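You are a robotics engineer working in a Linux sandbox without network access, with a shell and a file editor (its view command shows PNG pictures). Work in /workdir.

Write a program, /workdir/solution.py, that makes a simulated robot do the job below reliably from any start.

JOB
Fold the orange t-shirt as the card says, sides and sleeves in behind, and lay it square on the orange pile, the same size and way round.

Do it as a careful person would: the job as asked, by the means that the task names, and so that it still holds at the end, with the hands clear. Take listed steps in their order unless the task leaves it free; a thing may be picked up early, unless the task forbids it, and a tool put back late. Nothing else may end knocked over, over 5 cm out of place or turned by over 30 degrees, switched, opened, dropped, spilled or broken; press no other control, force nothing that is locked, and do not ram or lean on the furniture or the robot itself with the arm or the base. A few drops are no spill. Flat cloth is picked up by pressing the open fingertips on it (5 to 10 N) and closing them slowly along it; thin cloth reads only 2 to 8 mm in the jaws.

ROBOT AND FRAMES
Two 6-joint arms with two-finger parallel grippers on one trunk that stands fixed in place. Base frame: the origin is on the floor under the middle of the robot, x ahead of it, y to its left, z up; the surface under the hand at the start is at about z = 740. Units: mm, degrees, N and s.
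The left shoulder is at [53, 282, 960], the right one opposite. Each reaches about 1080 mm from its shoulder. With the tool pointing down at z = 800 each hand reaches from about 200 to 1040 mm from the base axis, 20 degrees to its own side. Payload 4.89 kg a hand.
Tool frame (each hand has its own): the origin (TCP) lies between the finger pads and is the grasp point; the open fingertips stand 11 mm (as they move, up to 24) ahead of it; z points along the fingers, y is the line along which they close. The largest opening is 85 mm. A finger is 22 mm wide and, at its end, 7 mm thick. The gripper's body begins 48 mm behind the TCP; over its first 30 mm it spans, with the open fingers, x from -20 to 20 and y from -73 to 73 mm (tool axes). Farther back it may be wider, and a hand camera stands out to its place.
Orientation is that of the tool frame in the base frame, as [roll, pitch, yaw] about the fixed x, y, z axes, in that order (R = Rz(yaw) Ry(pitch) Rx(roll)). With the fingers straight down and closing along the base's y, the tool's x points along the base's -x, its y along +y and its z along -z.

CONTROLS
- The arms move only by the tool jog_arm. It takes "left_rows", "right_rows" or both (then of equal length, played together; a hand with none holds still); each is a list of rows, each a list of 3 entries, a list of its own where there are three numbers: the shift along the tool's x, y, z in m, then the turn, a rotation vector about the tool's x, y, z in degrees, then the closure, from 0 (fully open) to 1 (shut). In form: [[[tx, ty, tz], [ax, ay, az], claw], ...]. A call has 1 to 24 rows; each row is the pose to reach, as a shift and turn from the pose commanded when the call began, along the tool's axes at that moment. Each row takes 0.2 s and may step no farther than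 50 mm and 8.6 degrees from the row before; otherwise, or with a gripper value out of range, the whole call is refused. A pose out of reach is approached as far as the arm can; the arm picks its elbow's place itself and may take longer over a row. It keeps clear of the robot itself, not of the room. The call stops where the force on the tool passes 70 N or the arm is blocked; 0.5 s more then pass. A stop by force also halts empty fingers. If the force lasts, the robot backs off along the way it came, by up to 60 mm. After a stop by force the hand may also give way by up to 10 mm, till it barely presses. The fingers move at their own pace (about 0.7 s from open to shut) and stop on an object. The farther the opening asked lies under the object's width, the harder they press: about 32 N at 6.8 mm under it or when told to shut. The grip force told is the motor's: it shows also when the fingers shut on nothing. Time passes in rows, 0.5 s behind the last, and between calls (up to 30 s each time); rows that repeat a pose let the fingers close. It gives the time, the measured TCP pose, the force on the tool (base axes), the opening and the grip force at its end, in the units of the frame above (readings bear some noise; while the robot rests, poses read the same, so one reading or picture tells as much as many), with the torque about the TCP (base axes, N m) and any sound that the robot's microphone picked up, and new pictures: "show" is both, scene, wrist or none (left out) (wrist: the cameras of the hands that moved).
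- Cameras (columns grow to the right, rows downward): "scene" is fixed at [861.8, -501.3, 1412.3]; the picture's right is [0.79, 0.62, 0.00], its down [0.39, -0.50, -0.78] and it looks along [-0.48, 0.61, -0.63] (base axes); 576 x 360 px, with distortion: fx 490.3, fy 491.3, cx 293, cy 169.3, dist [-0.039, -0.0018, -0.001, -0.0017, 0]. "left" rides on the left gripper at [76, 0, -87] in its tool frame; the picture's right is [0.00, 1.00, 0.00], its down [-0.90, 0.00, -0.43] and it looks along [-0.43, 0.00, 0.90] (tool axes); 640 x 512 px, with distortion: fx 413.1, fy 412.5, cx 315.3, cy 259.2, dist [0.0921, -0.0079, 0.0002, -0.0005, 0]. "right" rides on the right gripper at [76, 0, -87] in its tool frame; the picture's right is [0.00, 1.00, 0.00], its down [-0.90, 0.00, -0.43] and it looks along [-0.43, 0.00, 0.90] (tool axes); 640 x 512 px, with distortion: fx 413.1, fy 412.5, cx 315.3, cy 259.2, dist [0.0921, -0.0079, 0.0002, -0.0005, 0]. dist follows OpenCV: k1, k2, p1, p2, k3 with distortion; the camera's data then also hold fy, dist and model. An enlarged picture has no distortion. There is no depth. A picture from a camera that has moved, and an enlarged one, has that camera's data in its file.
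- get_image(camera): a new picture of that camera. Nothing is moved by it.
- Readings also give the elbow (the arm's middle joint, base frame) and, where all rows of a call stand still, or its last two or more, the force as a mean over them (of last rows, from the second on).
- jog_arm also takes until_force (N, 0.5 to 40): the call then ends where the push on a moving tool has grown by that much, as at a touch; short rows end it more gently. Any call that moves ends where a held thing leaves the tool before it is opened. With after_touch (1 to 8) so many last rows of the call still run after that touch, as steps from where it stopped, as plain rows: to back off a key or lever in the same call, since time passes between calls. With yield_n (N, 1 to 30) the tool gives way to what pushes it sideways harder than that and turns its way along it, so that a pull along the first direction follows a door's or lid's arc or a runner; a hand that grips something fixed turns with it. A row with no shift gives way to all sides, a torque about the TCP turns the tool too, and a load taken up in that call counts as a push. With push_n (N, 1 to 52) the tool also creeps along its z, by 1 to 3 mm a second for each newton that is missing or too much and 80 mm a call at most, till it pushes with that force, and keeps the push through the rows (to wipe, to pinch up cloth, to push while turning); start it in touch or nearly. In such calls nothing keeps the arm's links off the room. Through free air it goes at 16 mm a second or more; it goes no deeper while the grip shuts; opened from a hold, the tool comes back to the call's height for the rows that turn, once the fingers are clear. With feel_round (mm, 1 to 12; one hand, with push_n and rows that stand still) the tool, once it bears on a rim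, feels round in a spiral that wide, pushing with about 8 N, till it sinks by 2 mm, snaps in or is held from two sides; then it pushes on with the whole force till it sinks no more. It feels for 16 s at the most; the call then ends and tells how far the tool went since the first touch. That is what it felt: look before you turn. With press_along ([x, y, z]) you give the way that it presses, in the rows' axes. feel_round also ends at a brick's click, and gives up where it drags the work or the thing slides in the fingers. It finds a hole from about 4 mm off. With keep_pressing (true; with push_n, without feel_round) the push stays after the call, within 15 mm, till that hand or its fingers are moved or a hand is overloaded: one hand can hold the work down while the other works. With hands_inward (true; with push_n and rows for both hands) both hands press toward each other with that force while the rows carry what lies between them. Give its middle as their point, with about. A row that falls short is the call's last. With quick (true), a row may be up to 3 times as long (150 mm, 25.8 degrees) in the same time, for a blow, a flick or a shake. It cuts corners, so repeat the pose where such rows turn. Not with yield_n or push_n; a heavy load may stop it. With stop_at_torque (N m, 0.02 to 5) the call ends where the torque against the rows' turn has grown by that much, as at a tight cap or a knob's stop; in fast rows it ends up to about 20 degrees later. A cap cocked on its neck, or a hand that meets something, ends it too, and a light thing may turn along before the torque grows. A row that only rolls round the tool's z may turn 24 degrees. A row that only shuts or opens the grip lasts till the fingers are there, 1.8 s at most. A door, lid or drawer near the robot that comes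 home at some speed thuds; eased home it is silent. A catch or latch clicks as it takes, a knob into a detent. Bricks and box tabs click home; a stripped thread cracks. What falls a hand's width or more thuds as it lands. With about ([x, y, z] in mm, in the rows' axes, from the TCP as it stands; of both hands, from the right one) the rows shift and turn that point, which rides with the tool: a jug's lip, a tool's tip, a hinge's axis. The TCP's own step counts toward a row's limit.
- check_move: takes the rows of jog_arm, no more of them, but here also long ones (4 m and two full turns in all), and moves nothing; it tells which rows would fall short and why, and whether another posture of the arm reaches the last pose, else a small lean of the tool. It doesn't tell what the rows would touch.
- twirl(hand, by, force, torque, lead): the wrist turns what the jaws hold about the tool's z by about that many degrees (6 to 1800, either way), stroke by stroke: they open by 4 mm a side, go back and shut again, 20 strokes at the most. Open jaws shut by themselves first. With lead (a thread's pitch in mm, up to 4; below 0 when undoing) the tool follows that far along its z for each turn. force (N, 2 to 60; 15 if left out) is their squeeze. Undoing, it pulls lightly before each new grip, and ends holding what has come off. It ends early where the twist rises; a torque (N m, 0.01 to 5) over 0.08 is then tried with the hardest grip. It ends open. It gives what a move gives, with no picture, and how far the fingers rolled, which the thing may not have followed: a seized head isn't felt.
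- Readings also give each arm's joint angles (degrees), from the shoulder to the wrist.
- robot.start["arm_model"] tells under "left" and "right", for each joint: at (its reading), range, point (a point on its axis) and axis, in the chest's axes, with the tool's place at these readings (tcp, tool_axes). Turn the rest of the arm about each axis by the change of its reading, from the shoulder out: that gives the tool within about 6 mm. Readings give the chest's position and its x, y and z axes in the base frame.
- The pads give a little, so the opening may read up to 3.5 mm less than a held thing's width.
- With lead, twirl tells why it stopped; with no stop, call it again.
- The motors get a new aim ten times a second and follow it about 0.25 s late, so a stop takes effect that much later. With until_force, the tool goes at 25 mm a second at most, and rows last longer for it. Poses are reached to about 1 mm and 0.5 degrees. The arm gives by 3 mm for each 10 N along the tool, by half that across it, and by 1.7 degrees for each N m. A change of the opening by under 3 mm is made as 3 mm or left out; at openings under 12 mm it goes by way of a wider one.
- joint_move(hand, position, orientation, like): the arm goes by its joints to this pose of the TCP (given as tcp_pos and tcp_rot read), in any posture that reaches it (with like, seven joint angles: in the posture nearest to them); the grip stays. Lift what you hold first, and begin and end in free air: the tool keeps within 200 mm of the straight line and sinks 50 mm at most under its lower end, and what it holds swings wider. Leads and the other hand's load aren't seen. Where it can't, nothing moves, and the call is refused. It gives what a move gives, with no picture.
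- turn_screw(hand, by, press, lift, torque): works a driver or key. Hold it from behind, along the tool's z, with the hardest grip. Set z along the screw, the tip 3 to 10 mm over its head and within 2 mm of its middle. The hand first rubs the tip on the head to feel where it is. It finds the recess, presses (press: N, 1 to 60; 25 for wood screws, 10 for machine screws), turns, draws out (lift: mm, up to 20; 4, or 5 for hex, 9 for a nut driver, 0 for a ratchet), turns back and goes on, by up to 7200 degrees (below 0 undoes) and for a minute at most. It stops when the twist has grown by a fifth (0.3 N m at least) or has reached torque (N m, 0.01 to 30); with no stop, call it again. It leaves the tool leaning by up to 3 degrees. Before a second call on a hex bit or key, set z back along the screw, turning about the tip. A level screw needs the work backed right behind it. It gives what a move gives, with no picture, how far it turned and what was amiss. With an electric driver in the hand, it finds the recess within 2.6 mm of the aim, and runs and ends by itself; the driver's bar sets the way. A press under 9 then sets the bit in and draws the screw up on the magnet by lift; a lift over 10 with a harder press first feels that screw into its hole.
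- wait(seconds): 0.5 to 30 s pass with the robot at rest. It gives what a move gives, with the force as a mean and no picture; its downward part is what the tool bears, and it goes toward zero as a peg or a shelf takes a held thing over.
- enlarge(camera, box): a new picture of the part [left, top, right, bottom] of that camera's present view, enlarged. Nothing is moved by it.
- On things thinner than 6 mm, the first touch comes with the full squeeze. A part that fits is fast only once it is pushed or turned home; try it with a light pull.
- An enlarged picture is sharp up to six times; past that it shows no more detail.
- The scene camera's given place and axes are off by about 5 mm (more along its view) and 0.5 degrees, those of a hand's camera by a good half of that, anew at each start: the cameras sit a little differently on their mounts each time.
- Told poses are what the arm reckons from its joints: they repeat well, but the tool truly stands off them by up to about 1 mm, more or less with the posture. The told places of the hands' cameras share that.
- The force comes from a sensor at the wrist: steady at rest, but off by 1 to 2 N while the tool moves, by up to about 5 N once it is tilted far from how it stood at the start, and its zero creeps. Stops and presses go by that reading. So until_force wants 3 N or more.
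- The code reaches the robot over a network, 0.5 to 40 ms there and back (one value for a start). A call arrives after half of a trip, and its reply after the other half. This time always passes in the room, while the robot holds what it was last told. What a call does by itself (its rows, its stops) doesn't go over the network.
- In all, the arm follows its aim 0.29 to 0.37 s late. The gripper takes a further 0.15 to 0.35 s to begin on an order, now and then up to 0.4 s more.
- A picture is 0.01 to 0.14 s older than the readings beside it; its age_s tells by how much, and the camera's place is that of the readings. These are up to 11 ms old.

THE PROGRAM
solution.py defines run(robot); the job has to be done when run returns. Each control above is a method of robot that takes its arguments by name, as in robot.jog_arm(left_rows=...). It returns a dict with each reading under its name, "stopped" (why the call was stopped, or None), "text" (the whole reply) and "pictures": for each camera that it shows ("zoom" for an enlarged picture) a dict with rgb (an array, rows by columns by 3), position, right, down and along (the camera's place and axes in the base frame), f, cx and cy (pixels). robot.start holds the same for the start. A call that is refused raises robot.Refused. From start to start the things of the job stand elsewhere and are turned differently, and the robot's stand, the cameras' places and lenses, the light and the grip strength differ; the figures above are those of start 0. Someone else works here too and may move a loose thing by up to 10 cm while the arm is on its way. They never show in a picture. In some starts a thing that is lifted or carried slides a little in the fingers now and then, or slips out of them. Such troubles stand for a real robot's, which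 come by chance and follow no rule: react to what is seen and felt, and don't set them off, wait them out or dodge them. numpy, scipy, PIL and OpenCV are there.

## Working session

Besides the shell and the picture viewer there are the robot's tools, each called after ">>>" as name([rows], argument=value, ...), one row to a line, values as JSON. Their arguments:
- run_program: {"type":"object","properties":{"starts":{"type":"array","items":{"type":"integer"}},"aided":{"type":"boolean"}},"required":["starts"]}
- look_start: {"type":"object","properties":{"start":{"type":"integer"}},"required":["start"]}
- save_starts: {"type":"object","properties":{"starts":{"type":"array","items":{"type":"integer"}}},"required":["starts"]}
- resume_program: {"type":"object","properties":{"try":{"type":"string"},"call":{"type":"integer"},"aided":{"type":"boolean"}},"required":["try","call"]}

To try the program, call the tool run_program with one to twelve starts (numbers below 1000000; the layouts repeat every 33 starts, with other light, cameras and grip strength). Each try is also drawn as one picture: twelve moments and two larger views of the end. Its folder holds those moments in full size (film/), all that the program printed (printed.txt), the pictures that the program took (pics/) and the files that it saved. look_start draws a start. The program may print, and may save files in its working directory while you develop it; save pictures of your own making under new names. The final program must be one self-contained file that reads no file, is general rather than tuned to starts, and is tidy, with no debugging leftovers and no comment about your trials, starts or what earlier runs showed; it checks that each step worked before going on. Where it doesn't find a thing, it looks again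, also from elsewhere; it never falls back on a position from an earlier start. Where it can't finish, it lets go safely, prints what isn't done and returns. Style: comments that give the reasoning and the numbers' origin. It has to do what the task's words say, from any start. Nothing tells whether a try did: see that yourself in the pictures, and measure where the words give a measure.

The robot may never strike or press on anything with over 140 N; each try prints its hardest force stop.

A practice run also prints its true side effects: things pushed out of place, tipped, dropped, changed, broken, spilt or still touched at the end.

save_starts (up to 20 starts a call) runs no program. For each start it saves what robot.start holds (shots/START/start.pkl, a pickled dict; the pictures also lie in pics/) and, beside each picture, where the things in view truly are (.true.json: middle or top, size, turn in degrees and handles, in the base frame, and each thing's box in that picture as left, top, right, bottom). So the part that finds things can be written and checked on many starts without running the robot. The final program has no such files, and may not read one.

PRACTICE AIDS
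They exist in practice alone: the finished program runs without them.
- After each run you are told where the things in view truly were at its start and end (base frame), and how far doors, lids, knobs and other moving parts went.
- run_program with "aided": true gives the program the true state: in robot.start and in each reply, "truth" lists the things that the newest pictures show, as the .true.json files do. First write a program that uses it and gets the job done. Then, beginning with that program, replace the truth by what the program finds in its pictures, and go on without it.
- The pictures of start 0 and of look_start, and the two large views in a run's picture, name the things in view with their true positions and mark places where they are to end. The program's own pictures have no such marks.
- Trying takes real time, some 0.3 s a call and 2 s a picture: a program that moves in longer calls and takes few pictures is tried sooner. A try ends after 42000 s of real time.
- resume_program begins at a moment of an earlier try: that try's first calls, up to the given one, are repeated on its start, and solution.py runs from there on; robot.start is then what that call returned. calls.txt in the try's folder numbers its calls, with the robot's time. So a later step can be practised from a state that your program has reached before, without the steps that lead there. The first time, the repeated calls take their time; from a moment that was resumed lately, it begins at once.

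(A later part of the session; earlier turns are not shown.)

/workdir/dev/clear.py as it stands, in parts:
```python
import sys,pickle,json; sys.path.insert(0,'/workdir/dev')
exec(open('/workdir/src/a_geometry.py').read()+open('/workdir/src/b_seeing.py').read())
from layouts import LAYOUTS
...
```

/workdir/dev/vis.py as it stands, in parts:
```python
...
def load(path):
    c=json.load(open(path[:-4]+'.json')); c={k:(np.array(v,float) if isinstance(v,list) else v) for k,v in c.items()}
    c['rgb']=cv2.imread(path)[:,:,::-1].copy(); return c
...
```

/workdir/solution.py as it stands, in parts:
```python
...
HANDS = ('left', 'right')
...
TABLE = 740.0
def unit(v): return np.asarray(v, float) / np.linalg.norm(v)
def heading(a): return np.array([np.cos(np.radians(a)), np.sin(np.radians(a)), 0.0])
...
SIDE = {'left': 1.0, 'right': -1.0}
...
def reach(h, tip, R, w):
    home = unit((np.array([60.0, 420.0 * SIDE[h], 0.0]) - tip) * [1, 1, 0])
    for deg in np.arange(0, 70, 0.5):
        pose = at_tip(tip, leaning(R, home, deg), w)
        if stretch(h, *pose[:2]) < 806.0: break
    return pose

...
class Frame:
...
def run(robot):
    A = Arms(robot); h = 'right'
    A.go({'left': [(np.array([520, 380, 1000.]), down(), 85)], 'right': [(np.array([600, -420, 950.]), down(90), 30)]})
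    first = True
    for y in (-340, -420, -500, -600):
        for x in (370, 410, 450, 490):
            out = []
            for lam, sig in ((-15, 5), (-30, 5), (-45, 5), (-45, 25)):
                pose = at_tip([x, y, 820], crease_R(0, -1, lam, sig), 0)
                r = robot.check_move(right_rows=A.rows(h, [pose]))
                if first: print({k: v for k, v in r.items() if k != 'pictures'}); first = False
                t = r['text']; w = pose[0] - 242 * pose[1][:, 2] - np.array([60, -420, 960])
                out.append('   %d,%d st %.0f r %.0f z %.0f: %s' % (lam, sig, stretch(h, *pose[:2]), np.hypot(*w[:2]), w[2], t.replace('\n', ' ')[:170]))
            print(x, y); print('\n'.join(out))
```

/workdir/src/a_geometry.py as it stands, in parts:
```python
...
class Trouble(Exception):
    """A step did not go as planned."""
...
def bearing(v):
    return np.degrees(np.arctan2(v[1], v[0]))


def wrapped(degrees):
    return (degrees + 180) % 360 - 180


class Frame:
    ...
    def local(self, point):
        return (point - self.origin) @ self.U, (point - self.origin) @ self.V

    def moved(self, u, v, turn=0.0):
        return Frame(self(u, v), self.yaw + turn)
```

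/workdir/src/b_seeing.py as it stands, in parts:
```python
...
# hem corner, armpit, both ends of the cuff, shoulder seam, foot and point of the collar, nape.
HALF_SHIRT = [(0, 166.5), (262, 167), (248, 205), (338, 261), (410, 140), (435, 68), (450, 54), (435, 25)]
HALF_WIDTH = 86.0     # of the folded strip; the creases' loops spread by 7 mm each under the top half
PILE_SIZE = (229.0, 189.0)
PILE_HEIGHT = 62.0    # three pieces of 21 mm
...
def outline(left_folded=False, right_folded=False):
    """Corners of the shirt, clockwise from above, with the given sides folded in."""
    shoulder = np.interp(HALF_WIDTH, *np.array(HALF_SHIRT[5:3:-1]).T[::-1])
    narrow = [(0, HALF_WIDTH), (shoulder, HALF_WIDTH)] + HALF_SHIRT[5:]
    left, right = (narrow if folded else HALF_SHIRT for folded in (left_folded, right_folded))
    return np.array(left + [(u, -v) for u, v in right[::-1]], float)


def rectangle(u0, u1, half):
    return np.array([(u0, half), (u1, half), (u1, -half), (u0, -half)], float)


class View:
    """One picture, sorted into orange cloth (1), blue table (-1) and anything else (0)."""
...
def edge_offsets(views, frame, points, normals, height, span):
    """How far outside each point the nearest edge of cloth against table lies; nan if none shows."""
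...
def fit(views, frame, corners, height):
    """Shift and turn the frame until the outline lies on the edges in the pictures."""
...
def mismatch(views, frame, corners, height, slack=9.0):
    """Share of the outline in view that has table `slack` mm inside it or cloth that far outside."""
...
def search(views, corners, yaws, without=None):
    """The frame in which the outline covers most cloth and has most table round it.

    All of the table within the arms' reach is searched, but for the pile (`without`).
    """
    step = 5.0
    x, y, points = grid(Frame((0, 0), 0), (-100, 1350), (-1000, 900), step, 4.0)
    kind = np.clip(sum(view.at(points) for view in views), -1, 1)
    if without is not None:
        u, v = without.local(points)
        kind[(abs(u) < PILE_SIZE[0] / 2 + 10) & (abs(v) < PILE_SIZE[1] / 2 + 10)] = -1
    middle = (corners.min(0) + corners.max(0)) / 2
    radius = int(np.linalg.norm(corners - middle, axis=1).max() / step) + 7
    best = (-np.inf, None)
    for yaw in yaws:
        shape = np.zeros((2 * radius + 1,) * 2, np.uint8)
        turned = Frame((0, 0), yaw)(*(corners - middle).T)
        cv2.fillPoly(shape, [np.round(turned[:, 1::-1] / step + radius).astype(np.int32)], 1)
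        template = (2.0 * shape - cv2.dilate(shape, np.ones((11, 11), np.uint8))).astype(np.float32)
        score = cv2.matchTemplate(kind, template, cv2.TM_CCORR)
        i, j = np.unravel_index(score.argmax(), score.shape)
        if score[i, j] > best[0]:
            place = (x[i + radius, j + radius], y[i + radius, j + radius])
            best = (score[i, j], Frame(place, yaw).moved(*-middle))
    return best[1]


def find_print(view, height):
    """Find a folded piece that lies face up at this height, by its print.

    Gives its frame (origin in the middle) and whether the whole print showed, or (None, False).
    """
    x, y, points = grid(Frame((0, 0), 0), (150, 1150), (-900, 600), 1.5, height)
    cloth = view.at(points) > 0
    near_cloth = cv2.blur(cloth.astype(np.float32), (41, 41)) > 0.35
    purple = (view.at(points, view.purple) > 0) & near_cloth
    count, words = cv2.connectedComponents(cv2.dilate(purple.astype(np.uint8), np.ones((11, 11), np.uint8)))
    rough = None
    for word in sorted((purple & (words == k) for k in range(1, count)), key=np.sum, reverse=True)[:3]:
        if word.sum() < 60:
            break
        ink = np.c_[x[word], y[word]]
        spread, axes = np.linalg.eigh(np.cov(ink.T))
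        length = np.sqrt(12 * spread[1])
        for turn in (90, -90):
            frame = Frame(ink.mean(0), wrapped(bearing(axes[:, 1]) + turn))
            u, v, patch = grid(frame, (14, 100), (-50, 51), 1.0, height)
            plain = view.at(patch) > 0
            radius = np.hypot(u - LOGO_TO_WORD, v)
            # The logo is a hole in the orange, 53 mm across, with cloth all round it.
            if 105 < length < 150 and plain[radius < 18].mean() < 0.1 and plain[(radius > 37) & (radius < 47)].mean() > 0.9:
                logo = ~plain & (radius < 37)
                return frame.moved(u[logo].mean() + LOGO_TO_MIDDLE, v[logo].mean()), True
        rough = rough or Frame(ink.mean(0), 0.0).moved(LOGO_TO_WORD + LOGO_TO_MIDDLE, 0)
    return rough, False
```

```bash
cd /workdir && cat > src/c_arms.py <<'E'


# -------------------------------------------------------------------------------------- arms

Pose = namedtuple('Pose', 'tip R opening')  # `tip` is the point between the fingertips
OPEN = 85.0
CAMERA = np.array([76.0, 0.0, -87.0])       # in the tool frame; it looks 25.5 degrees toward the fingers
BASE = {hand: np.array([60.0, 420.0 * SIDE[hand], 960.0]) for hand in HANDS}  # first joint, from arm_model
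LONGEST = 804.0   # shoulder to first wrist joint: 817 with the elbow straight
NEAREST = 285.0   # wrist to the first joint's axis: any nearer and the arm meets the trunk


def turn(axis, degrees):
    return Rotation.from_rotvec(np.radians(degrees) * unit(axis)).as_matrix()


def upright(yaw):
    """Fingers straight down and closing across this heading, with the camera behind them."""
    return turn(Z, yaw) @ np.diag([-1.0, 1.0, -1.0])


def leaning(R, toward, degrees):
    """The tool with its wrist tipped toward a level direction."""
    return turn(np.cross(Z, toward), degrees) @ R


def shifted(pose, by):
    return pose._replace(tip=pose.tip + by)


def tip_ahead(opening):
    """The fingers swing on 57 mm links: their tips stand 24 mm ahead of the TCP shut, 11 mm open."""
    return 24.0 - 57.0 + np.sqrt(57.0 ** 2 - (opening / 2 - 5) ** 2)


def tcp(pose):
    return pose.tip - pose.R[:, 2] * tip_ahead(pose.opening)


def swing(a, b):
    """The turn from one pose to the other, as a rotation vector in the first one's axes."""
    return Rotation.from_matrix(a.R.T @ b.R).as_rotvec(degrees=True)


def blend(a, b, share):
    R = a.R @ Rotation.from_rotvec(share * swing(a, b), degrees=True).as_matrix()
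    return Pose(a.tip + share * (b.tip - a.tip), R, b.opening)


def homeward(hand, point):
    return unit((BASE[hand] - point) * (X + Y))


def strain(hand, pose):
    """By how many mm a pose is too far for the arm (above 0) or too near (below 0); else 0.

    By arm_model the wrist lies 242 mm behind the TCP and 134 mm beside the arm's plane, and the
    last link before it is 100 mm long.
    """
    x, y, z = tcp(pose) - 242.0 * pose.R[:, 2] - BASE[hand]
    radius = np.hypot(x, y)
    if radius < NEAREST:
        return radius - NEAREST
    plane = np.arctan2(y, x) + SIDE[hand] * np.arcsin(134.0 / radius)
    ahead, up = pose.R[:2, 2] @ (np.cos(plane), np.sin(plane)), pose.R[2, 2]
    link = 100.0 / np.hypot(ahead, up)
    return max(0.0, np.hypot(np.sqrt(radius ** 2 - 134.0 ** 2) + link * up, z - link * ahead) - LONGEST)


def reachable(hand, pose):
    """The pose, leaned about its fingertips as little as brings it within the arm's reach."""
    way = np.sign(strain(hand, pose))
    if not way:
        return pose
    home = homeward(hand, pose.tip)
    most = 65.0 - way * np.degrees(np.arcsin(-pose.R[:, 2] @ home))  # more lean gains no more reach
    least = 0.0
    for _ in range(8):
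        middle = (least + most) / 2
        if way * strain(hand, pose._replace(R=leaning(pose.R, way * home, middle))) > 0:
            least = middle
        else:
            most = middle
    return pose._replace(R=leaning(pose.R, way * home, most))


def eye(hand, target, height, aside=0.0):
    """A pose whose camera looks down at the target, from as nearly above it as the arm gets."""
    place = target + height * (Z - 0.3 * X) + aside * Y  # from a little behind, the tool is upright
    for _ in range(40):
        sight = target - place
        slant = np.degrees(np.arctan2(np.hypot(*sight[:2]), height))
        R = leaning(leaning(upright(0), X, 25.5), -sight * (X + Y), slant)
        pose = Pose(place + R @ (tip_ahead(OPEN) * Z - CAMERA), R, OPEN)
        way = np.sign(strain(hand, pose))
        if not way:
            break
        place = place + 15.0 * way * homeward(hand, place)
    return pose


class Arms:
    """Moves the hands through poses given in the base frame."""

    def __init__(self, robot):
        self.robot = robot
        self.reading = robot.start
        self.opening = {hand: min(OPEN, robot.start[hand + '_opening']) for hand in HANDS}

    def pose(self, hand):
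        """The pose last commanded: the measured one, less the 0.3 mm per N that a push gives."""
        R = Rotation.from_euler('xyz', self.reading[hand + '_tcp_rot'], degrees=True).as_matrix()
        push = self.reading[hand + '_wrist_force'][2]
        place = np.array(self.reading[hand + '_tcp_pos']) - (0.3 * push if push > 3.5 else 0) * Z
        return Pose(place + R[:, 2] * tip_ahead(self.opening[hand]), R, self.opening[hand])

    def holds(self, hand):
        """Shut fingers read 0.0 on nothing, and 0.8 mm or more on a sleeve."""
        return self.opening[hand] == 0 and self.reading[hand + '_opening'] > 0.4

    def route(self, ways, step, degrees):
        """One {hand: pose} for each row, with no row over `step` mm or `degrees` long."""
        def length(a, b):
            return max(max(np.linalg.norm(tcp(b[hand]) - tcp(a[hand])) / step,
                           np.linalg.norm(swing(a[hand], b[hand])) / degrees) for hand in ways)

        rows = [{hand: self.pose(hand) for hand in ways}]
        for goals in zip(*ways.values()):
            start = rows[-1]
            goal = {hand: reachable(hand, pose) for hand, pose in zip(ways, goals)}
            count = max(1, int(np.ceil(length(start, goal))))
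            for count in (count, count + 1, 2 * count):  # leaning on the way can lengthen a row
                leg = [{hand: reachable(hand, blend(start[hand], goal[hand], k / count)) for hand in ways}
                       for k in range(1, count)] + [goal]
                if max(map(length, leg, leg[1:]), default=0) <= 1:
                    break
            rows += leg
        return rows[1:]

    def move(self, ways, step=42.0, quick=False, show=None, **options):
        """Take the hands together through their lists of poses; the fingers lead the way.

        Rows keep a margin under the limits of 50 mm and 8.6 degrees (three times that if quick).
        """
        rows = self.route(ways, *((110.0, 20.0) if quick else (step, 7.6)))
        if quick:
            rows.append(rows[-1])  # time to come to rest
            options['quick'] = True
        while rows:
            part, rows = rows[:24], rows[24:]
            for hand in ways:
                start = self.pose(hand)
                options[hand + '_rows'] = [[(start.R.T @ (tcp(row[hand]) - tcp(start)) / 1000).tolist(),
                                            swing(start, row[hand]).tolist(),
                                            float(1 - row[hand].opening / OPEN)] for row in part]
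            if show and not rows:
                options['show'] = show
            try:
                self.reading = self.robot.jog_arm(**options)
            except self.robot.Refused as refusal:
                raise Trouble(f'a move was refused: {refusal}') from refusal
            self.opening.update({hand: pose.opening for hand, pose in part[-1].items()})
            if self.reading['stopped']:
                raise Trouble(self.reading['stopped'])
            if 'short by' in self.reading['text']:
                raise Trouble('a pose was out of reach')

    def views(self, ways, **options):
        """Move, and give what the cameras of the moved hands then see."""
        self.move(ways, show='wrist', **options)
        return [View(self.reading['pictures'][hand]) for hand in ways]
E
cat > src/d_job.py <<'E'


# ---------------------------------------------------------------------------- handling cloth

# A pinch at an edge: the inner finger stands `bite` mm inside it, the outer one `gap` mm outside.
# `out` points off the cloth, and `thickness` is what the shut fingers are expected to hold.
Grip = namedtuple('Grip', 'edge out R bite gap thickness')


def closing(grip):
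    """The poses of a pinch. The inner finger stays put and holds the cloth down, while the outer
    one, which the lean makes the lower, scrapes along the table and so gets under every layer."""
    across = grip.R[:, 1]
    widest, narrowest = grip.bite + grip.gap, grip.thickness + 3.5
    poses = []
    # Steps of 4.5 mm or more: the fingers do not follow a change of under 3 mm faithfully.
    for opening in [*np.linspace(widest, narrowest, int((widest - narrowest) / 4.5) + 1), 0, 0, 0]:
        half = max(opening, grip.thickness) / 2
        # The lowest corner of the outer finger (7 mm thick, 22 wide) passes 3.5 mm over the table;
        # the push finds the rest.
        height = 3.5 + abs(across[2]) * (half + 7) + abs(grip.R[2, 0]) * 11
        tip = grip.edge + grip.out * (abs(across @ grip.out) * half - grip.bite) + height * Z
        poses.append(Pose(tip, grip.R, opening))
    return poses


def fold_path(start, way, run, longest, R, leans, top, count):
    """The poses that take a held edge from `start` over a crease `run` mm off along `way`.

    The path is a tent, not a half circle: the slack rolls the crease over and leaves the lower
    layer where it is. Both hands keep abreast, so the one with the shorter run waits at each end.
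    """
    poses = []
    for share in np.linspace(0, 1, count + 1)[1:]:
        past = np.clip(longest * (2 * share - 1), -run, run)
        height = np.interp(past, (-run, run), (4, top)) + 0.9 * (np.hypot(run, 15) - np.hypot(past, 15))
        lean = np.interp(share, (1 / 6, 5 / 6), leans)
        poses.append(Pose(start + way * (run + past) + height * Z, leaning(R, way, lean), 0))
    return poses


def along_crease(out, side, lean, aside=0.0):
    """The tool closing across a crease, its camera to the left (1) or right (-1) of heading `out`,
    tipped by `aside` toward the camera and by `lean` toward `out`."""
    end = out + 90 * side
    return leaning(leaning(upright(end + 180), heading(end), aside), heading(out), lean)


# ----------------------------------------------------------------------------------- the job

Stage = namedtuple('Stage', 'name corners height')  # the outline, and the height of its edges
STAGES = (Stage('open shirt', outline(), 3.0),
          Stage('shirt with one side folded', outline(True), 4.0),
          Stage('shirt with both sides folded', outline(True, True), 6.0),
          Stage('folded packet', packet_outline(), 10.0))
OPEN_SHIRT, ONE_SIDE, STRIP, PACKET = STAGES
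TRIES = 4


class Job:
    def __init__(self, robot):
        self.arms = Arms(robot)
        self.views = []      # the last look at the shirt
        self.stage = OPEN_SHIRT
        self.shirt = None    # frame: origin in the middle of the hem, later of the packet's crease
        self.pile = None     # frame: origin in the middle of the top piece

    # -------- looking

    def look(self, target, height=480.0, apart=150.0):
        """Both cameras on one place, one from each side, so that their errors partly cancel."""
        return self.arms.views({hand: [eye(hand, target, height, SIDE[hand] * apart)] for hand in HANDS}, quick=True)

    def survey(self):
        """Find the pile and the shirt, from high above the table."""
        for x, y in ((620, -170), (500, -280), (720, -60), (560, 150)):
            self.views = self.arms.views({hand: [eye(hand, Frame((x, y), 0)(0, SIDE[hand] * 200), 550.0, SIDE[hand] * 30)]
                                          for hand in HANDS}, quick=True)
            rough, whole = find_pile(self.views)
            if rough and not whole:
                rough, whole = find_pile(self.arms.views({'right': [eye('right', rough(0, 0, PILE_HEIGHT), 330.0)]}, quick=True))
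            if whole:
                self.pile = rough
                break
        else:
            raise Trouble('the pile was not found')
        self.shirt = search(self.views, OPEN_SHIRT.corners, range(-48, 49, 6), self.pile)
        self.recognise([(OPEN_SHIRT, self.shirt)], self.views)

    def recognise(self, guesses, views=None):
        """Look at the shirt and take on the (stage, frame) that it fits best."""
        stage, frame = guesses[0]
        for height, apart in ((480.0, 150.0), (560.0, 220.0), (420.0, 180.0)):
            self.views = views or self.look(frame(*middle_of(stage.corners)), height, apart)
            views = None
            found = []
            for stage, guess in guesses:
                frame = search(self.views, stage.corners, guess.yaw + np.arange(-24, 25, 6), self.pile)
                frame = fit(self.views, frame, stage.corners, stage.height)
                found.append((mismatch(self.views, frame, stage.corners, stage.height), stage, frame))
            wrong, stage, frame = min(found, key=lambda entry: entry[0])
            if wrong < 0.15:
                self.stage, self.shirt = stage, frame
                return
        raise Trouble(f'nothing on the table looks like the {guesses[0][0].name}')

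    # -------- taking hold and letting go

    def pinch(self, grips):
        """Take hold of the shirt's edges, after a last look from just above them."""
        poses = {hand: closing(grip) for hand, grip in grips.items()}
        views = self.arms.views({hand: [shifted(poses[hand][0], height * Z) for height in (90, 35)] for hand in grips})
        if mismatch(views, self.shirt, self.stage.corners, self.stage.height, slack=12.0) > 0.25:
            raise Trouble('the shirt is no longer where it was seen')
        self.arms.move({hand: [shifted(poses[hand][0], 12 * Z), poses[hand][0]] for hand in grips}, step=25.0)
        self.arms.move({hand: poses[hand][:1] * 3 + poses[hand] for hand in grips}, push_n=7)
        self.check_hold(grips)

    def check_hold(self, hands):
        for hand in hands:
            if not self.arms.holds(hand):
                raise Trouble(f'the {hand} hand holds no cloth')

    def let_go(self, hands, way, opening, slide):
        """Open where the hands are, then slide off the edge before rising, so as not to lift it."""
        steps = ((1, 1), (2, 2), (3, 3), (4, 4), (slide / 2, 5), (slide, 6), (slide + 3, 40), (slide + 6, 80))
        self.arms.move({hand: [shifted(self.arms.pose(hand), far * way + up * Z)._replace(opening=opening)
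                               for far, up in steps] for hand in hands})

    def back_off(self):
        """Let go of whatever is held, where it is, and raise both hands."""
        try:
            poses = {hand: self.arms.pose(hand) for hand in HANDS}
            self.arms.move({hand: [shifted(pose, max(0, min(up, TABLE + 160 - pose.tip[2])) * Z)
                                   ._replace(opening=max(pose.opening, 40)) for up in (1, 2, 3, 4, 160)]
                            for hand, pose in poses.items()}, step=30.0)
        except Trouble as trouble:
            print('While backing off:', trouble)

    # -------- the steps; each gives the stage and frame that it should have left

    def fold_side(self, side):
        shirt, out = self.shirt, side * self.shirt.V
        sleeve, hem = HANDS[::side]  # the arm of this side reaches over the other, to the sleeve
        # For each hand: its place on the edge, its bite, and its lean at the end, when the fingers
        # trail the edge so that it lies flat. The sleeve's hand needs its lean for reach.
        holds = {sleeve: (336.0, 261.0, 22.0, 15.0), hem: (16.0, 166.5, 18.0, 25.0)}
        R = upright(shirt.yaw)
        self.pinch({hand: Grip(shirt(u, side * v), out, leaning(R, out, 5), bite, 12.0, 3.0)
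                    for hand, (u, v, bite, _) in holds.items()})
        room = self.room_needed() if side > 0 else 0.0
        shirt = shirt.moved(0, room)
        runs = {hand: v - bite - HALF_WIDTH for hand, (_, v, bite, _) in holds.items()}
        ways = {}
        for hand, (u, v, bite, lean) in holds.items():
            start = shirt(u, side * (v - bite + 1.5))
            drag = [Pose(start + 5 * Z - far * out, leaning(R, out, 5), 0) for far in np.arange(room, 0, -15.0)]
            ways[hand] = drag + fold_path(start, -out, runs[hand], runs[sleeve], R, (-5, lean), 12.0, 16)
        self.arms.move(ways)
        self.check_hold(HANDS)
        self.let_go(HANDS, -out, 20.0, 30.0)
        return (ONE_SIDE if side > 0 else STRIP), shirt

    def room_needed(self):
        """How far to draw the shirt to the left for the fingers, 50 mm wide, to pass the pile."""
        for room in np.arange(0.0, 90.0, 15.0):
            u, v = self.pile.local(self.shirt((336, 16), (room - 261, room - 166.5)))
            gaps = np.hypot(np.maximum(abs(u) - PILE_SIZE[0] / 2, 0), np.maximum(abs(v) - PILE_SIZE[1] / 2, 0))
            if gaps.min() > 50:
                break
        return room

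    def fold_hem(self):
        shirt, bite = self.shirt, 20.0
        spread = HALF_WIDTH - 18  # the fingers, 22 mm wide, stay just inside the side creases
        R = {hand: upright(shirt.yaw - SIDE[hand] * 90) for hand in HANDS}  # cameras outward
        # The gap is narrow, as the table may end a finger's width behind the hem.
        self.pinch({hand: Grip(shirt(0, SIDE[hand] * spread), -shirt.U, leaning(R[hand], -shirt.U, 10), bite, 10.0, 3.0)
                    for hand in HANDS})
        run = CREASE - bite + 2
        self.arms.move({hand: fold_path(shirt(bite - 2, SIDE[hand] * spread), shirt.U, run, run, R[hand], (-10, 15), 20.0, 20)
                        for hand in HANDS})
        self.check_hold(HANDS)
        self.let_go(HANDS, shirt.U, 20.0, 30.0)
        return PACKET, shirt.moved(CREASE, 0)

    def measure_packet(self):
        """The frame with its origin right on the crease, and the packet's length."""
        crease, collar = packet_ends(self.views, self.shirt, PACKET.height)
        return self.shirt.moved(crease, 0), collar - crease

    def turn_round(self):
        """Slide the packet round like a trailer: pushed sideways at its crease, it turns about a
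        point 160 mm behind it, and that point can only be drawn straight after the crease."""
        packet, _ = self.measure_packet()
        axle = packet(160, 0)
        final = np.clip(self.pile.yaw, -10, 10) - 180
        # Where both arms can reach the turned crease; but it is not drawn past the hem's old place,
        # behind which the table may end. Turning clockwise keeps the hand away from the pile.
        pull = np.clip(axle[0] - 590, 40, CREASE)
        course = np.clip(np.degrees(np.arctan2(axle[1], max(pull, 150))), packet.yaw - 25, min(packet.yaw + 25, 22))
        legs = ((course, 30, 4), (course, pull - 30, int(pull / 32) + 1), (final, 45, 28))
        self.pinch({'left': Grip(packet(), -packet.U, along_crease(packet.yaw + 180, 1, 20), 24.0, 22.0, 6.0)})
        poses, yaw = [], packet.yaw
        for goal, length, count in legs:
            for yaw in np.linspace(yaw, goal, count + 1)[1:]:
                axle = axle - heading(yaw) * length / count
                packet = Frame(axle, yaw).moved(-160, 0)
                poses.append(Pose(packet(21, 0, 10), along_crease(yaw + 180, 1, 20), 0))
        self.arms.move({'left': poses})
        self.check_hold(['left'])
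        self.let_go(['left'], -packet.U, 34.0, 40.0)
        return PACKET, packet

    def lay_on_pile(self):
        packet, length = self.measure_packet()
        out, bite, spread = packet.yaw + 180, 28.0, 68.0
        end = -length / 2 + 20  # the crease comes to lie 20 mm beyond the fingertips

        def held(frame, hand, u, height, lean):
            R = along_crease(frame.yaw, SIDE[hand], lean, aside[hand])
            return Pose(frame(u, SIDE[hand] * spread, height), R, 0)

        # The left hand takes hold with the lean that it needs to reach the pile, so as not to twist
        # its corner there; with over 25 degrees its camera would be close to the table.
        aside = {'left': 15.0, 'right': 5.0}
        while aside['left'] < 25 and strain('left', held(self.pile, 'left', end, PILE_HEIGHT + 18, -45)) > 0:
            aside['left'] += 2.5
        here = Frame(packet(), wrapped(out))
        self.pinch({hand: Grip(here(0, SIDE[hand] * spread), here.U, along_crease(out, SIDE[hand], 20, aside[hand]), bite, 22.0, 6.0)
                    for hand in HANDS})
        # Peel it off the table, back over itself, until it hangs 20 mm above the pile's top.
        lift = ((-28, 40, 20), (-60, 130, 10), (-120, 200, 0), (-150, 290, 0))
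        self.arms.move({hand: [held(here, hand, *point) for point in lift] for hand in HANDS}, step=35.0)
        self.check_hold(HANDS)
        here = here.moved(-150, 0)
        for _ in range(TRIES):
            there = self.pile.moved(110, 0)
            frames = [Frame(here.origin + share * (there.origin - here.origin), here.yaw + share * wrapped(there.yaw - here.yaw))
                      for share in np.linspace(0, 1, int(np.linalg.norm(there.origin - here.origin) / 30) + 3)[1:]]
            views = self.arms.views({hand: [held(frame, hand, 0, 290, 0) for frame in frames + frames[-1:] * 2] for hand in HANDS})
            self.check_hold(HANDS)
            here = there
            pile, whole = find_pile(views)
            if whole:
                self.pile = pile
                break
        # The collar end touches down at the far edge; the path is longer than the packet, which
        # draws it smooth, and the fingers lean back to lay the crease down flat.
        drape = ((110, 205, 0), (90, 185, -5), (60, 160, -15), (20, 125, -25), (-20, 85, -35), (-60, 45, -42), (end, 18, -45))
        self.arms.move({hand: [held(self.pile, hand, u, PILE_HEIGHT + height, lean) for u, height, lean in drape] for hand in HANDS}, step=22.0)
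        self.check_hold(HANDS)
        self.let_go(HANDS, -self.pile.U, 34.0, 45.0)

    # -------- the whole

    def next_step(self):
        if self.stage is OPEN_SHIRT:
            return self.fold_side(1)
        if self.stage is ONE_SIDE:
            return self.fold_side(-1)
        if self.stage is STRIP:
            return self.fold_hem()
        if abs(wrapped(self.shirt.yaw)) < 90:
            return self.turn_round()
        return self.lay_on_pile()

    def do(self):
        troubles = 0
        while True:
            guesses = [(self.stage, self.shirt)]
            try:
                result = self.next_step()
                if result is None:
                    return
                guesses = [result]
            except Trouble as trouble:
                troubles += 1
                print(f'Trouble with the {self.stage.name}: {trouble}')
                self.back_off()
                if troubles > TRIES:
                    raise
            self.recognise(guesses)


def run(robot):
    job = Job(robot)
    try:
        job.survey()
        job.do()
    except Trouble as trouble:
        print(f'Not done: the shirt is not folded and on its pile ({trouble}).')
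    job.back_off()
E
python3 - <<'E'
import re
p='/workdir/src/b_seeing.py'; s=open(p).read()
s=s.replace("(338, 261), (410, 140), (435, 68), (450, 54), (435, 25)]","(338, 261), (408, 140), (433, 68), (448, 54), (433, 25)]")
s=s.replace("PILE_SIZE = (229.0, 189.0)","CREASE = 218.0        # the cross fold: the hem then ends at the shoulders\nPILE_SIZE = (229.0, 189.0)")
s=s.replace('''def rectangle(u0, u1, half):
    return np.array([(u0, half), (u1, half), (u1, -half), (u0, -half)], float)
''','''def packet_outline():
    """Corners of the strip with its hem folded up, from the middle of that crease."""
    return np.maximum(outline(True, True) - (CREASE + 6, 0), (0, -np.inf))  # the loop takes 6 mm


def middle_of(corners):
    return (corners.min(0) + corners.max(0)) / 2
''')
s=s.replace("    middle = (corners.min(0) + corners.max(0)) / 2\n    radius","    middle = middle_of(corners)\n    radius")
s=s.replace('''def find_print(''','''def packet_ends(views, frame, height):
    """How far along its frame the packet's crease and the points of its collar lie."""
    collar = packet_outline()[:, 0].max()
    ends = []
    for u, way, across, share in ((0.0, -1, np.arange(-72, 73, 6.0), 50), (collar - 8, 1, np.arange(-72, 73, 2.0), 90)):
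        points = np.c_[np.full_like(across, u), across]
        offsets = edge_offsets(views, frame, points, np.tile((way, 0.0), (len(points), 1)), height, 25)
        ends.append(u + way * (np.nanpercentile(offsets, share) if np.isfinite(offsets).any() else 0))
    return ends


def find_print(''')
s+='''

def find_pile(views):
    """The pile's frame, as the mean over the views that show its whole print, and whether any does."""
    found = [find_print(view, PILE_HEIGHT - 2) for view in views]
    sure = [frame for frame, whole in found if whole]
    if not sure:
        return next((frame for frame, _ in found if frame), None), False
    return Frame(np.mean([frame.origin for frame in sure], 0), bearing(sum(frame.U for frame in sure))), True
'''
open(p,'w').write(s)
E
cat > dev/build.py <<'E'
import sys,glob
s=''.join(open(f).read() for f in sorted(glob.glob('/workdir/src/*.py')))
for extra in sys.argv[1:]: s+='\n\n'+open('/workdir/dev/'+extra+'.py').read()
open('/workdir/solution.py','w').write(s); compile(s,'solution.py','exec'); print(len(s.split('\n')),'lines')
E
python3 dev/build.py
```

```text
727 lines
```

```bash
cd /workdir && cat > dev/survey.py <<'E'
exec(open('/workdir/dev/layouts.py').read()) if False else None
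LAYOUTS = @LAYOUTS@
class FakeRobot:
    Refused = RuntimeError
    def __init__(s, start):
        s.start = {k: v for k, v in start.items() if k != 'pictures'}; s.state = dict(s.start); s.trace = []; s.t = 0
        s.cmd = {h: (np.array(start[h + '_tcp_pos']), Rotation.from_euler('xyz', start[h + '_tcp_rot'], degrees=True).as_matrix()) for h in HANDS}
    def jog_arm(s, quick=False, **kw):
        n = len(kw.get('left_rows') or kw['right_rows']); base = dict(s.cmd); s.t += 0.5 + 0.2 * n
        for k in range(n):
            for h in HANDS:
                if h + '_rows' in kw:
                    t, a, c = kw[h + '_rows'][k]; p, R = base[h]
                    new = (p + R @ np.array(t) * 1000, R @ Rotation.from_rotvec(a, degrees=True).as_matrix())
                    d = np.linalg.norm(new[0] - s.cmd[h][0]); r = np.degrees(Rotation.from_matrix(s.cmd[h][1].T @ new[1]).magnitude())
                    if d > (150 if quick else 49) or r > (25 if quick else 8.2): print('   BIG ROW', h, k, round(d), round(r, 1))
                    s.cmd[h] = new; s.state[h + '_opening'] = max(2.0, 85 * (1 - c))
            s.trace.append({h: (*s.cmd[h], 1 - s.state[h + '_opening'] / 85) for h in HANDS})
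        for h in HANDS:
            s.state[h + '_tcp_pos'] = s.cmd[h][0]; s.state[h + '_tcp_rot'] = Rotation.from_matrix(s.cmd[h][1]).as_euler('xyz', degrees=True)
        return dict(s.state, stopped=None, text='', pictures={h: None for h in HANDS})

def plan(start, L):
    global View, mismatch, find_pile, packet_ends, search, fit
    pile = Frame(L[3:5], L[5]); View = lambda p: None; mismatch = lambda *a, **k: 0; find_pile = lambda v: (pile, True); packet_ends = lambda *a: (0, 226)
    R = FakeRobot(start); job = Job(R); parts = []
    search = lambda *a: Frame(L[:2], L[2]); fit = lambda v, f, *a: f
    job.survey(); parts.append(('survey', R.trace)); 
    while True:
        R.trace = [R.trace[-1]]; name = job.stage.name[:5] + job.stage.name[10:16]
        res = job.next_step()
        if res is None:
            job.look(pile(0, 0, 80), 400); parts.append(('lay', R.trace)); break
        search = lambda *a: res[1]; job.recognise([res]); parts.append((name, R.trace))
    return parts, R.t, job

def run(robot):
    import time
    A = Arms(robot); B = {h: A.pose(h) for h in HANDS}
    for k in SURVEY:
        t0 = time.time(); parts, T, job = plan(robot.start, LAYOUTS[k]); print(k, LAYOUTS[k], 'sim %.0f s' % T, 'cpu %.1f' % (time.time() - t0), 'turned', np.round(job.shirt.origin[:2]), round(job.shirt.yaw))
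        for name, tr in parts:
            for lo, hi in ((0, len(tr) // 2), (len(tr) // 2, len(tr) - 1)):
                idx = sorted(set(np.linspace(0, lo, 7).astype(int)) | set(np.linspace(lo, hi, 17).astype(int)))
                rows = {h + '_rows': [[(B[h].R.T @ (tr[i][h][0] - tcp(B[h])) / 1000).tolist(), Rotation.from_matrix(B[h].R.T @ tr[i][h][1]).as_rotvec(degrees=True).tolist(), float(np.clip(tr[i][h][2], 0, 1))] for i in idx] for h in HANDS}
                try: t = robot.check_move(**rows)['text']
                except robot.Refused as e: t = 'REFUSED short ' + str(e)
                if 'short' in t:
                    import re
                    m = re.search(r'row (\d+)', t); i = idx[int(m.group(1)) - 1] if m else 0
                    print('   ', name, f'{i}/{len(tr)}', [np.round(tr[i][h][0]).tolist() for h in HANDS], ' | '.join(l[:190] for l in t.split('\n') if 'short' in l).replace('(1 is at the shoulder)', '').replace('hand would fall short', ''))
E
python3 - <<'E'
s=open('/workdir/dev/survey.py').read().split('\n',1)[1].replace('LAYOUTS = @LAYOUTS@',open('/workdir/dev/layouts.py').read().strip()+'\nSURVEY = range(33)')
open('/workdir/dev/survey.py','w').write(s)
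E
python3 dev/build.py survey && cat > dev/offline.py <<'E'
import pickle,sys,types
src=open('/workdir/solution.py').read(); exec(src)
class R:
    Refused=RuntimeError
    start=pickle.load(open('/workdir/shots/0/start.pkl','rb'))
    def check_move(s,**k): return {'text':''}
run(R())
E
python3 dev/offline.py
```

```text
780 lines
0 [430.5, 61.0, -10.5, 675.0, -403.0, -2.0] sim 89 s cpu 0.1 turned [753.  25.] -182
1 [431.0, 15.5, -2.7, 548.0, -481.0, 3.0] sim 89 s cpu 0.1 turned [751.  38.] -177
2 [392.0, 19.5, 11.3, 639.0, -355.0, -5.0] sim 90 s cpu 0.1 turned [759.  41.] -185
3 [413.5, 38.0, -15.2, 605.0, -465.0, -20.0] sim 90 s cpu 0.1 turned [765.  -3.] -190
4 [467.5, 84.5, 1.6, 514.0, -279.0, 0.0] sim 88 s cpu 0.1 turned [799.  42.] -180
5 [289.0, -52.5, -2.2, 521.0, -560.0, -25.0] sim 90 s cpu 0.1 turned [763. -39.] -190
   BIG ROW left 15 15 18.6
   BIG ROW left 17 8 10.8
   BIG ROW left 18 14 14.3
   BIG ROW left 21 9 14.9
   BIG ROW left 0 6 17.7
   BIG ROW left 5 3 10.4
6 [390.0, -38.5, 3.4, 703.0, -498.0, 27.0] sim 93 s cpu 0.1 turned [749.  57.] -170
7 [400.0, 43.5, -19.0, 613.0, -468.0, 24.0] sim 90 s cpu 0.1 turned [763.  56.] -170
8 [382.5, -22.0, 18.1, 611.0, -407.0, -28.0] sim 91 s cpu 0.1 turned [757.  35.] -190
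9 [491.0, -74.5, -1.6, 595.0, -422.0, 9.0] sim 89 s cpu 0.1 turned [828.  48.] -171
10 [339.0, 110.5, -16.4, 494.0, -372.0, -10.0] sim 89 s cpu 0.1 turned [751.   3.] -190
11 [398.5, 93.0, 7.1, 624.0, -365.0, -13.0] sim 90 s cpu 0.1 turned [759.  69.] -190
12 [412.0, -5.5, 9.7, 581.0, -365.0, 0.0] sim 89 s cpu 0.1 turned [756.  30.] -180
13 [321.5, 64.5, 2.2, 646.0, -420.0, 2.0] sim 89 s cpu 0.1 turned [753.  73.] -178
14 [433.0, 98.0, -16.5, 509.0, -365.0, -7.0] sim 89 s cpu 0.1 turned [753.  11.] -187
15 [356.0, 8.5, 8.5, 557.0, -437.0, 5.0] sim 89 s cpu 0.1 turned [754.  54.] -175
16 [415.5, -23.5, -5.7, 659.0, -474.0, 11.0] sim 90 s cpu 0.1 turned [755.  57.] -170
17 [376.5, -41.5, -1.5, 531.0, -477.0, 20.0] sim 89 s cpu 0.1 turned [758.  55.] -170
18 [498.5, 82.5, 2.3, 599.0, -353.0, -5.0] sim 89 s cpu 0.1 turned [830.  30.] -185
19 [424.0, -111.5, 12.7, 547.0, -443.0, -23.0] sim 91 s cpu 0.1 turned [753.  -4.] -190
20 [418.0, -68.5, 1.8, 606.0, -448.0, 16.0] sim 89 s cpu 0.1 turned [757.  55.] -170
21 [334.0, 84.0, 11.5, 523.0, -271.0, 17.0] sim 89 s cpu 0.1 turned [749. 172.] -170
   BIG ROW left 20 12 22.6
   BIG ROW left 22 4 14.0
   BIG ROW left 0 6 18.6
   BIG ROW left 5 4 11.1
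22 [415.5, -46.5, -0.9, 653.0, -503.0, 26.0] sim 91 s cpu 0.1 turned [756.  56.] -170
23 [437.0, 127.0, -18.4, 530.0, -362.0, 4.0] sim 90 s cpu 0.1 turned [750.  44.] -176
24 [405.5, 76.5, 12.7, 584.0, -357.0, -8.0] sim 90 s cpu 0.1 turned [760.  94.] -188
25 [521.0, 83.0, 7.6, 711.0, -395.0, 19.0] sim 90 s cpu 0.1 turned [844. 108.] -170
26 [391.0, -35.0, -3.4, 558.0, -450.0, -5.0] sim 89 s cpu 0.1 turned [765.  10.] -185
27 [452.5, -73.5, 0.2, 600.0, -395.0, 10.0] sim 88 s cpu 0.1 turned [784.  53.] -170
28 [427.5, 40.5, 5.7, 676.0, -395.0, 0.0] sim 89 s cpu 0.1 turned [759.  33.] -180
29 [378.5, 135.5, 10.8, 521.0, -348.0, 24.0] sim 90 s cpu 0.1 turned [753. 202.] -170
30 [381.0, 74.0, -3.8, 519.0, -397.0, -21.0] sim 90 s cpu 0.1 turned [754.   2.] -190
31 [324.5, 146.0, -7.4, 604.0, -409.0, 27.0] sim 89 s cpu 0.1 turned [747. 124.] -170
   BIG ROW left 15 24 8.7
   BIG ROW left 0 4 11.5
32 [486.0, -104.5, 3.4, 805.0, -470.0, 19.0] sim 91 s cpu 0.1 turned [805.  56.] -170
```

```bash
cd /workdir && python3 - <<'E'
p='/workdir/src/c_arms.py'; s=open(p).read()
a=s.index("        rows = [{hand: self.pose(hand) for hand in ways}]"); b=s.index("    def move(")
s=s[:a]+'''        def between(a, b):
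            count = int(length(a, b)) + 1
            return [{hand: blend(a[hand], b[hand], k / count) for hand in ways} for k in range(1, count + 1)]

        def in_reach(row):
            return {hand: reachable(hand, pose) for hand, pose in row.items()}

        rows = [{hand: self.pose(hand) for hand in ways}]
        for goal in zip(*ways.values()):
            for row in between(rows[-1], in_reach(dict(zip(ways, goal)))):
                rows += between(rows[-1], in_reach(row))  # leaning on the way can lengthen a row
        return rows[1:]

'''+s[b:]
open(p,'w').write(s)
p='/workdir/src/d_job.py'; s=open(p).read()
a=s.index("        # Where both arms can reach the turned crease"); b=s.index("        self.pinch({'left': Grip(packet()")
s=s[:a]+'''        # The goal lies between the arms and near enough for both, but the crease (185 mm from that
        # point at its corners) stays on the table, and the collar (115 mm) clear of the pile.
        beside_pile = self.pile(*np.meshgrid(*[(-size / 2, size / 2) for size in PILE_SIZE]))[..., 1].max()
        goal = np.array([max(520.0, self.nearest + 175), max(-30.0, beside_pile + 135)])
        course = np.clip(bearing(axle[:2] - goal), packet.yaw - 30, min(packet.yaw + 30, 24))
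        pull = max(60.0, (axle[0] - goal[0]) / heading(course)[0])
        # Clockwise, so that the hand passes on the side away from the pile.
        legs = ((course, 40, 5), (course, pull - 40, int(pull / 35)), (final, 45, 28))
'''+s[b:]
s=s.replace("""        self.recognise([(OPEN_SHIRT, self.shirt)], self.views)
""","""        self.recognise([(OPEN_SHIRT, self.shirt)], self.views)
        self.nearest = self.shirt(*OPEN_SHIRT.corners.T)[:, 0].min()
""")
s=s.replace("""middle of the top piece
""","""middle of the top piece
        self.nearest = None  # the table comes at least this near (x), as the open shirt lay on it
""")
open(p,'w').write(s)
E
python3 dev/build.py survey && python3 dev/offline.py
```

```text
785 lines
0 [430.5, 61.0, -10.5, 675.0, -403.0, -2.0] sim 89 s cpu 0.2 turned [736.  -4.] -182
1 [431.0, 15.5, -2.7, 548.0, -481.0, 3.0] sim 92 s cpu 0.2 turned [757.   9.] -177
2 [392.0, 19.5, 11.3, 639.0, -355.0, -5.0] sim 91 s cpu 0.2 turned [690.   5.] -185
3 [413.5, 38.0, -15.2, 605.0, -465.0, -20.0] sim 92 s cpu 0.2 turned [709. -28.] -190
4 [467.5, 84.5, 1.6, 514.0, -279.0, 0.0] sim 88 s cpu 0.2 turned [792.  33.] -180
5 [289.0, -52.5, -2.2, 521.0, -560.0, -25.0] sim 91 s cpu 0.2 turned [685. -33.] -190
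6 [390.0, -38.5, 3.4, 703.0, -498.0, 27.0] sim 97 s cpu 0.2 turned [711.  27.] -170
7 [400.0, 43.5, -19.0, 613.0, -468.0, 24.0] sim 91 s cpu 0.2 turned [680.  32.] -170
8 [382.5, -22.0, 18.1, 611.0, -407.0, -28.0] sim 97 s cpu 0.2 turned [676.  -7.] -190
9 [491.0, -74.5, -1.6, 595.0, -422.0, 9.0] sim 88 s cpu 0.2 turned [822.  24.] -171
10 [339.0, 110.5, -16.4, 494.0, -372.0, -10.0] sim 90 s cpu 0.2 turned [679. -25.] -190
11 [398.5, 93.0, 7.1, 624.0, -365.0, -13.0] sim 97 s cpu 0.2 turned [708.  41.] -190
12 [412.0, -5.5, 9.7, 581.0, -365.0, 0.0] sim 90 s cpu 0.2 turned [715.  -2.] -180
13 [321.5, 64.5, 2.2, 646.0, -420.0, 2.0] sim 89 s cpu 0.2 turned [674.  35.] -178
14 [433.0, 98.0, -16.5, 509.0, -365.0, -7.0] sim 90 s cpu 0.2 turned [722. -17.] -187
15 [356.0, 8.5, 8.5, 557.0, -437.0, 5.0] sim 91 s cpu 0.2 turned [673.  14.] -175
16 [415.5, -23.5, -5.7, 659.0, -474.0, 11.0] sim 89 s cpu 0.2 turned [732.  29.] -170
17 [376.5, -41.5, -1.5, 531.0, -477.0, 20.0] sim 92 s cpu 0.2 turned [705.  28.] -170
18 [498.5, 82.5, 2.3, 599.0, -353.0, -5.0] sim 89 s cpu 0.2 turned [822.  20.] -185
19 [424.0, -111.5, 12.7, 547.0, -443.0, -23.0] sim 92 s cpu 0.2 turned [723. -34.] -190
20 [418.0, -68.5, 1.8, 606.0, -448.0, 16.0] sim 88 s cpu 0.2 turned [746.  27.] -170
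21 [334.0, 84.0, 11.5, 523.0, -271.0, 17.0] sim 95 s cpu 0.2 turned [670. 134.] -170
22 [415.5, -46.5, -0.9, 653.0, -503.0, 26.0] sim 97 s cpu 0.2 turned [746.  27.] -170
23 [437.0, 127.0, -18.4, 530.0, -362.0, 4.0] sim 95 s cpu 0.2 turned [717.  19.] -176
24 [405.5, 76.5, 12.7, 584.0, -357.0, -8.0] sim 92 s cpu 0.2 turned [700.  61.] -188
25 [521.0, 83.0, 7.6, 711.0, -395.0, 19.0] sim 91 s cpu 0.2 turned [824.  92.] -170
26 [391.0, -35.0, -3.4, 558.0, -450.0, -5.0] sim 92 s cpu 0.2 turned [720. -16.] -185
27 [452.5, -73.5, 0.2, 600.0, -395.0, 10.0] sim 88 s cpu 0.2 turned [786.  26.] -170
28 [427.5, 40.5, 5.7, 676.0, -395.0, 0.0] sim 89 s cpu 0.2 turned [741.  10.] -180
29 [378.5, 135.5, 10.8, 521.0, -348.0, 24.0] sim 92 s cpu 0.2 turned [672. 162.] -170
30 [381.0, 74.0, -3.8, 519.0, -397.0, -21.0] sim 90 s cpu 0.2 turned [700. -28.] -190
31 [324.5, 146.0, -7.4, 604.0, -409.0, 27.0] sim 93 s cpu 0.2 turned [670.  84.] -170
32 [486.0, -104.5, 3.4, 805.0, -470.0, 19.0] sim 91 s cpu 0.2 turned [808.  27.] -170
```

>>> run_program(starts=[0], aided=true)

```text
start 0: the program ran to its end; ended at 9 s after 396 calls; force stops 0; side effects: none; picture: runs/021_start0/film.png
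truly, at the start (base frame, mm): orange t-shirt middle [658.0, 19.0, 742.0], its own corners (two of the hem, then the upper outer ends) [[400.0, -103.0, 742.0], [461.0, 225.0, 742.0], [817.0, 246.0, 743.0], [725.0, -250.0, 743.0]], the middle of its top edge [857.0, -18.0, 742.0], 100% lying open; folded orange t-shirt middle [675.0, -403.0, 792.0], turned -92.0 degrees; folded orange t-shirt middle [681.0, -399.0, 771.0], turned -91.0 degrees; folded orange t-shirt middle [675.0, -407.0, 750.0], turned -94.0 degrees
truly, at the end (base frame, mm): orange t-shirt middle [658.0, 19.0, 742.0], its own corners (two of the hem, then the upper outer ends) [[400.0, -103.0, 742.0], [461.0, 225.0, 742.0], [817.0, 246.0, 743.0], [725.0, -250.0, 743.0]], the middle of its top edge [857.0, -18.0, 742.0], 100% lying open; folded orange t-shirt middle [675.0, -403.0, 792.0], turned -92.0 degrees; folded orange t-shirt middle [681.0, -399.0, 771.0], turned -91.0 degrees; folded orange t-shirt middle [675.0, -407.0, 750.0], turned -94.0 degrees
egrees; another posture of the arm reaches the last pose)
23 [437.0, 127.0, -18.4, 530.0, -362.0, 4.0] sim 95 s cpu 0.2 turned [717.  19.] -176
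    lay 75/91 [[416.0, -296.0, 836.0], [433.0, -440.0, 842.0]] left : row 18, 19, 20, 21 (row 18: the arm would meet the other arm; short by 16.0 mm and 1.0 degrees; no clear posture reaches the last pose from here; it does with the
24 [405.5, 76.5, 12.7, 584.0, -357.0, -8.0] sim 92 s cpu 0.2 turned [700.  61.] -188
25 [521.0, 83.0, 7.6, 711.0, -395.0, 19.0] sim 91 s cpu 0.2 turned [824.  92.] -170
26 [391.0, -35.0, -3.4, 558.0, -450.0, -5.0] sim 92 s cpu 0.2 turned [720. -16.] -185
    lay 78/94 [[456.0, -367.0, 836.0], [447.0, -511.0, 840.0]] left : row 18, 19, 20, 21 (row 18: the arm would meet the other arm; short by 5.0 mm and 0.0 degrees; no clear posture reaches the last pose from here)
27 [452.5, -73.5, 0.2, 600.0, -395.0, 10.0] sim 88 s cpu 0.2 turned [786.  26.] -170
    lay 76/92 [[480.0, -341.0, 836.0], [504.0, -483.0, 837.0]] left : row 18, 19, 20, 21 (row 18: the arm would meet the other arm; short by 10.0 mm and 1.0 degrees; no clear posture reaches the last pose from here)
28 [427.5, 40.5, 5.7, 676.0, -395.0, 0.0] sim 89 s cpu 0.2 turned [741.  10.] -180
29 [378.5, 135.5, 10.8, 521.0, -348.0, 24.0] sim 92 s cpu 0.2 turned [672. 162.] -170
    lay 75/94 [[435.0, -305.0, 878.0], [493.0, -437.0, 879.0]] left : row 17, 18 (row 17: the arm would meet the other arm; short by 7.0 mm and 1.0 degrees; another posture of the arm reaches the last pose) | right : row 18 (row 18: the arm would meet the other arm; short by 53.0 mm and 3.0 degrees; another posture of the arm reaches the last pose)
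30 [381.0, 74.0, -3.8, 519.0, -397.0, -21.0] sim 90 s cpu 0.2 turned [700. -28.] -190
31 [324.5, 146.0, -7.4, 604.0, -409.0, 27.0] sim 93 s cpu 0.2 turned [670.  84.] -170
    lay 80/96 [[473.0, -393.0, 837.0], [538.0, -521.0, 837.0]] left : row 18, 19 (row 18: the arm would meet the other arm; short by 44.0 mm and 3.0 degrees; no clear posture reaches the last pose from here) | right : row 18, 19, 20 (row 18: the arm would meet the other arm; short by 29.0 mm and 2.0 degrees; another posture of the arm reaches the last pose)
32 [486.0, -104.5, 3.4, 805.0, -470.0, 19.0] sim 91 s cpu 0.2 turned [808.  27.] -170
    lay 64/104 [[874.0, -352.0, 1039.0], [928.0, -500.0, 1054.0]] left : row 11, 12, 13, 14, 16, 17, 18, 19, 20, 21 (row 11: joint 3 at its end ; short by 44.0 mm and 3.0 degrees; another posture of the arm reache
```

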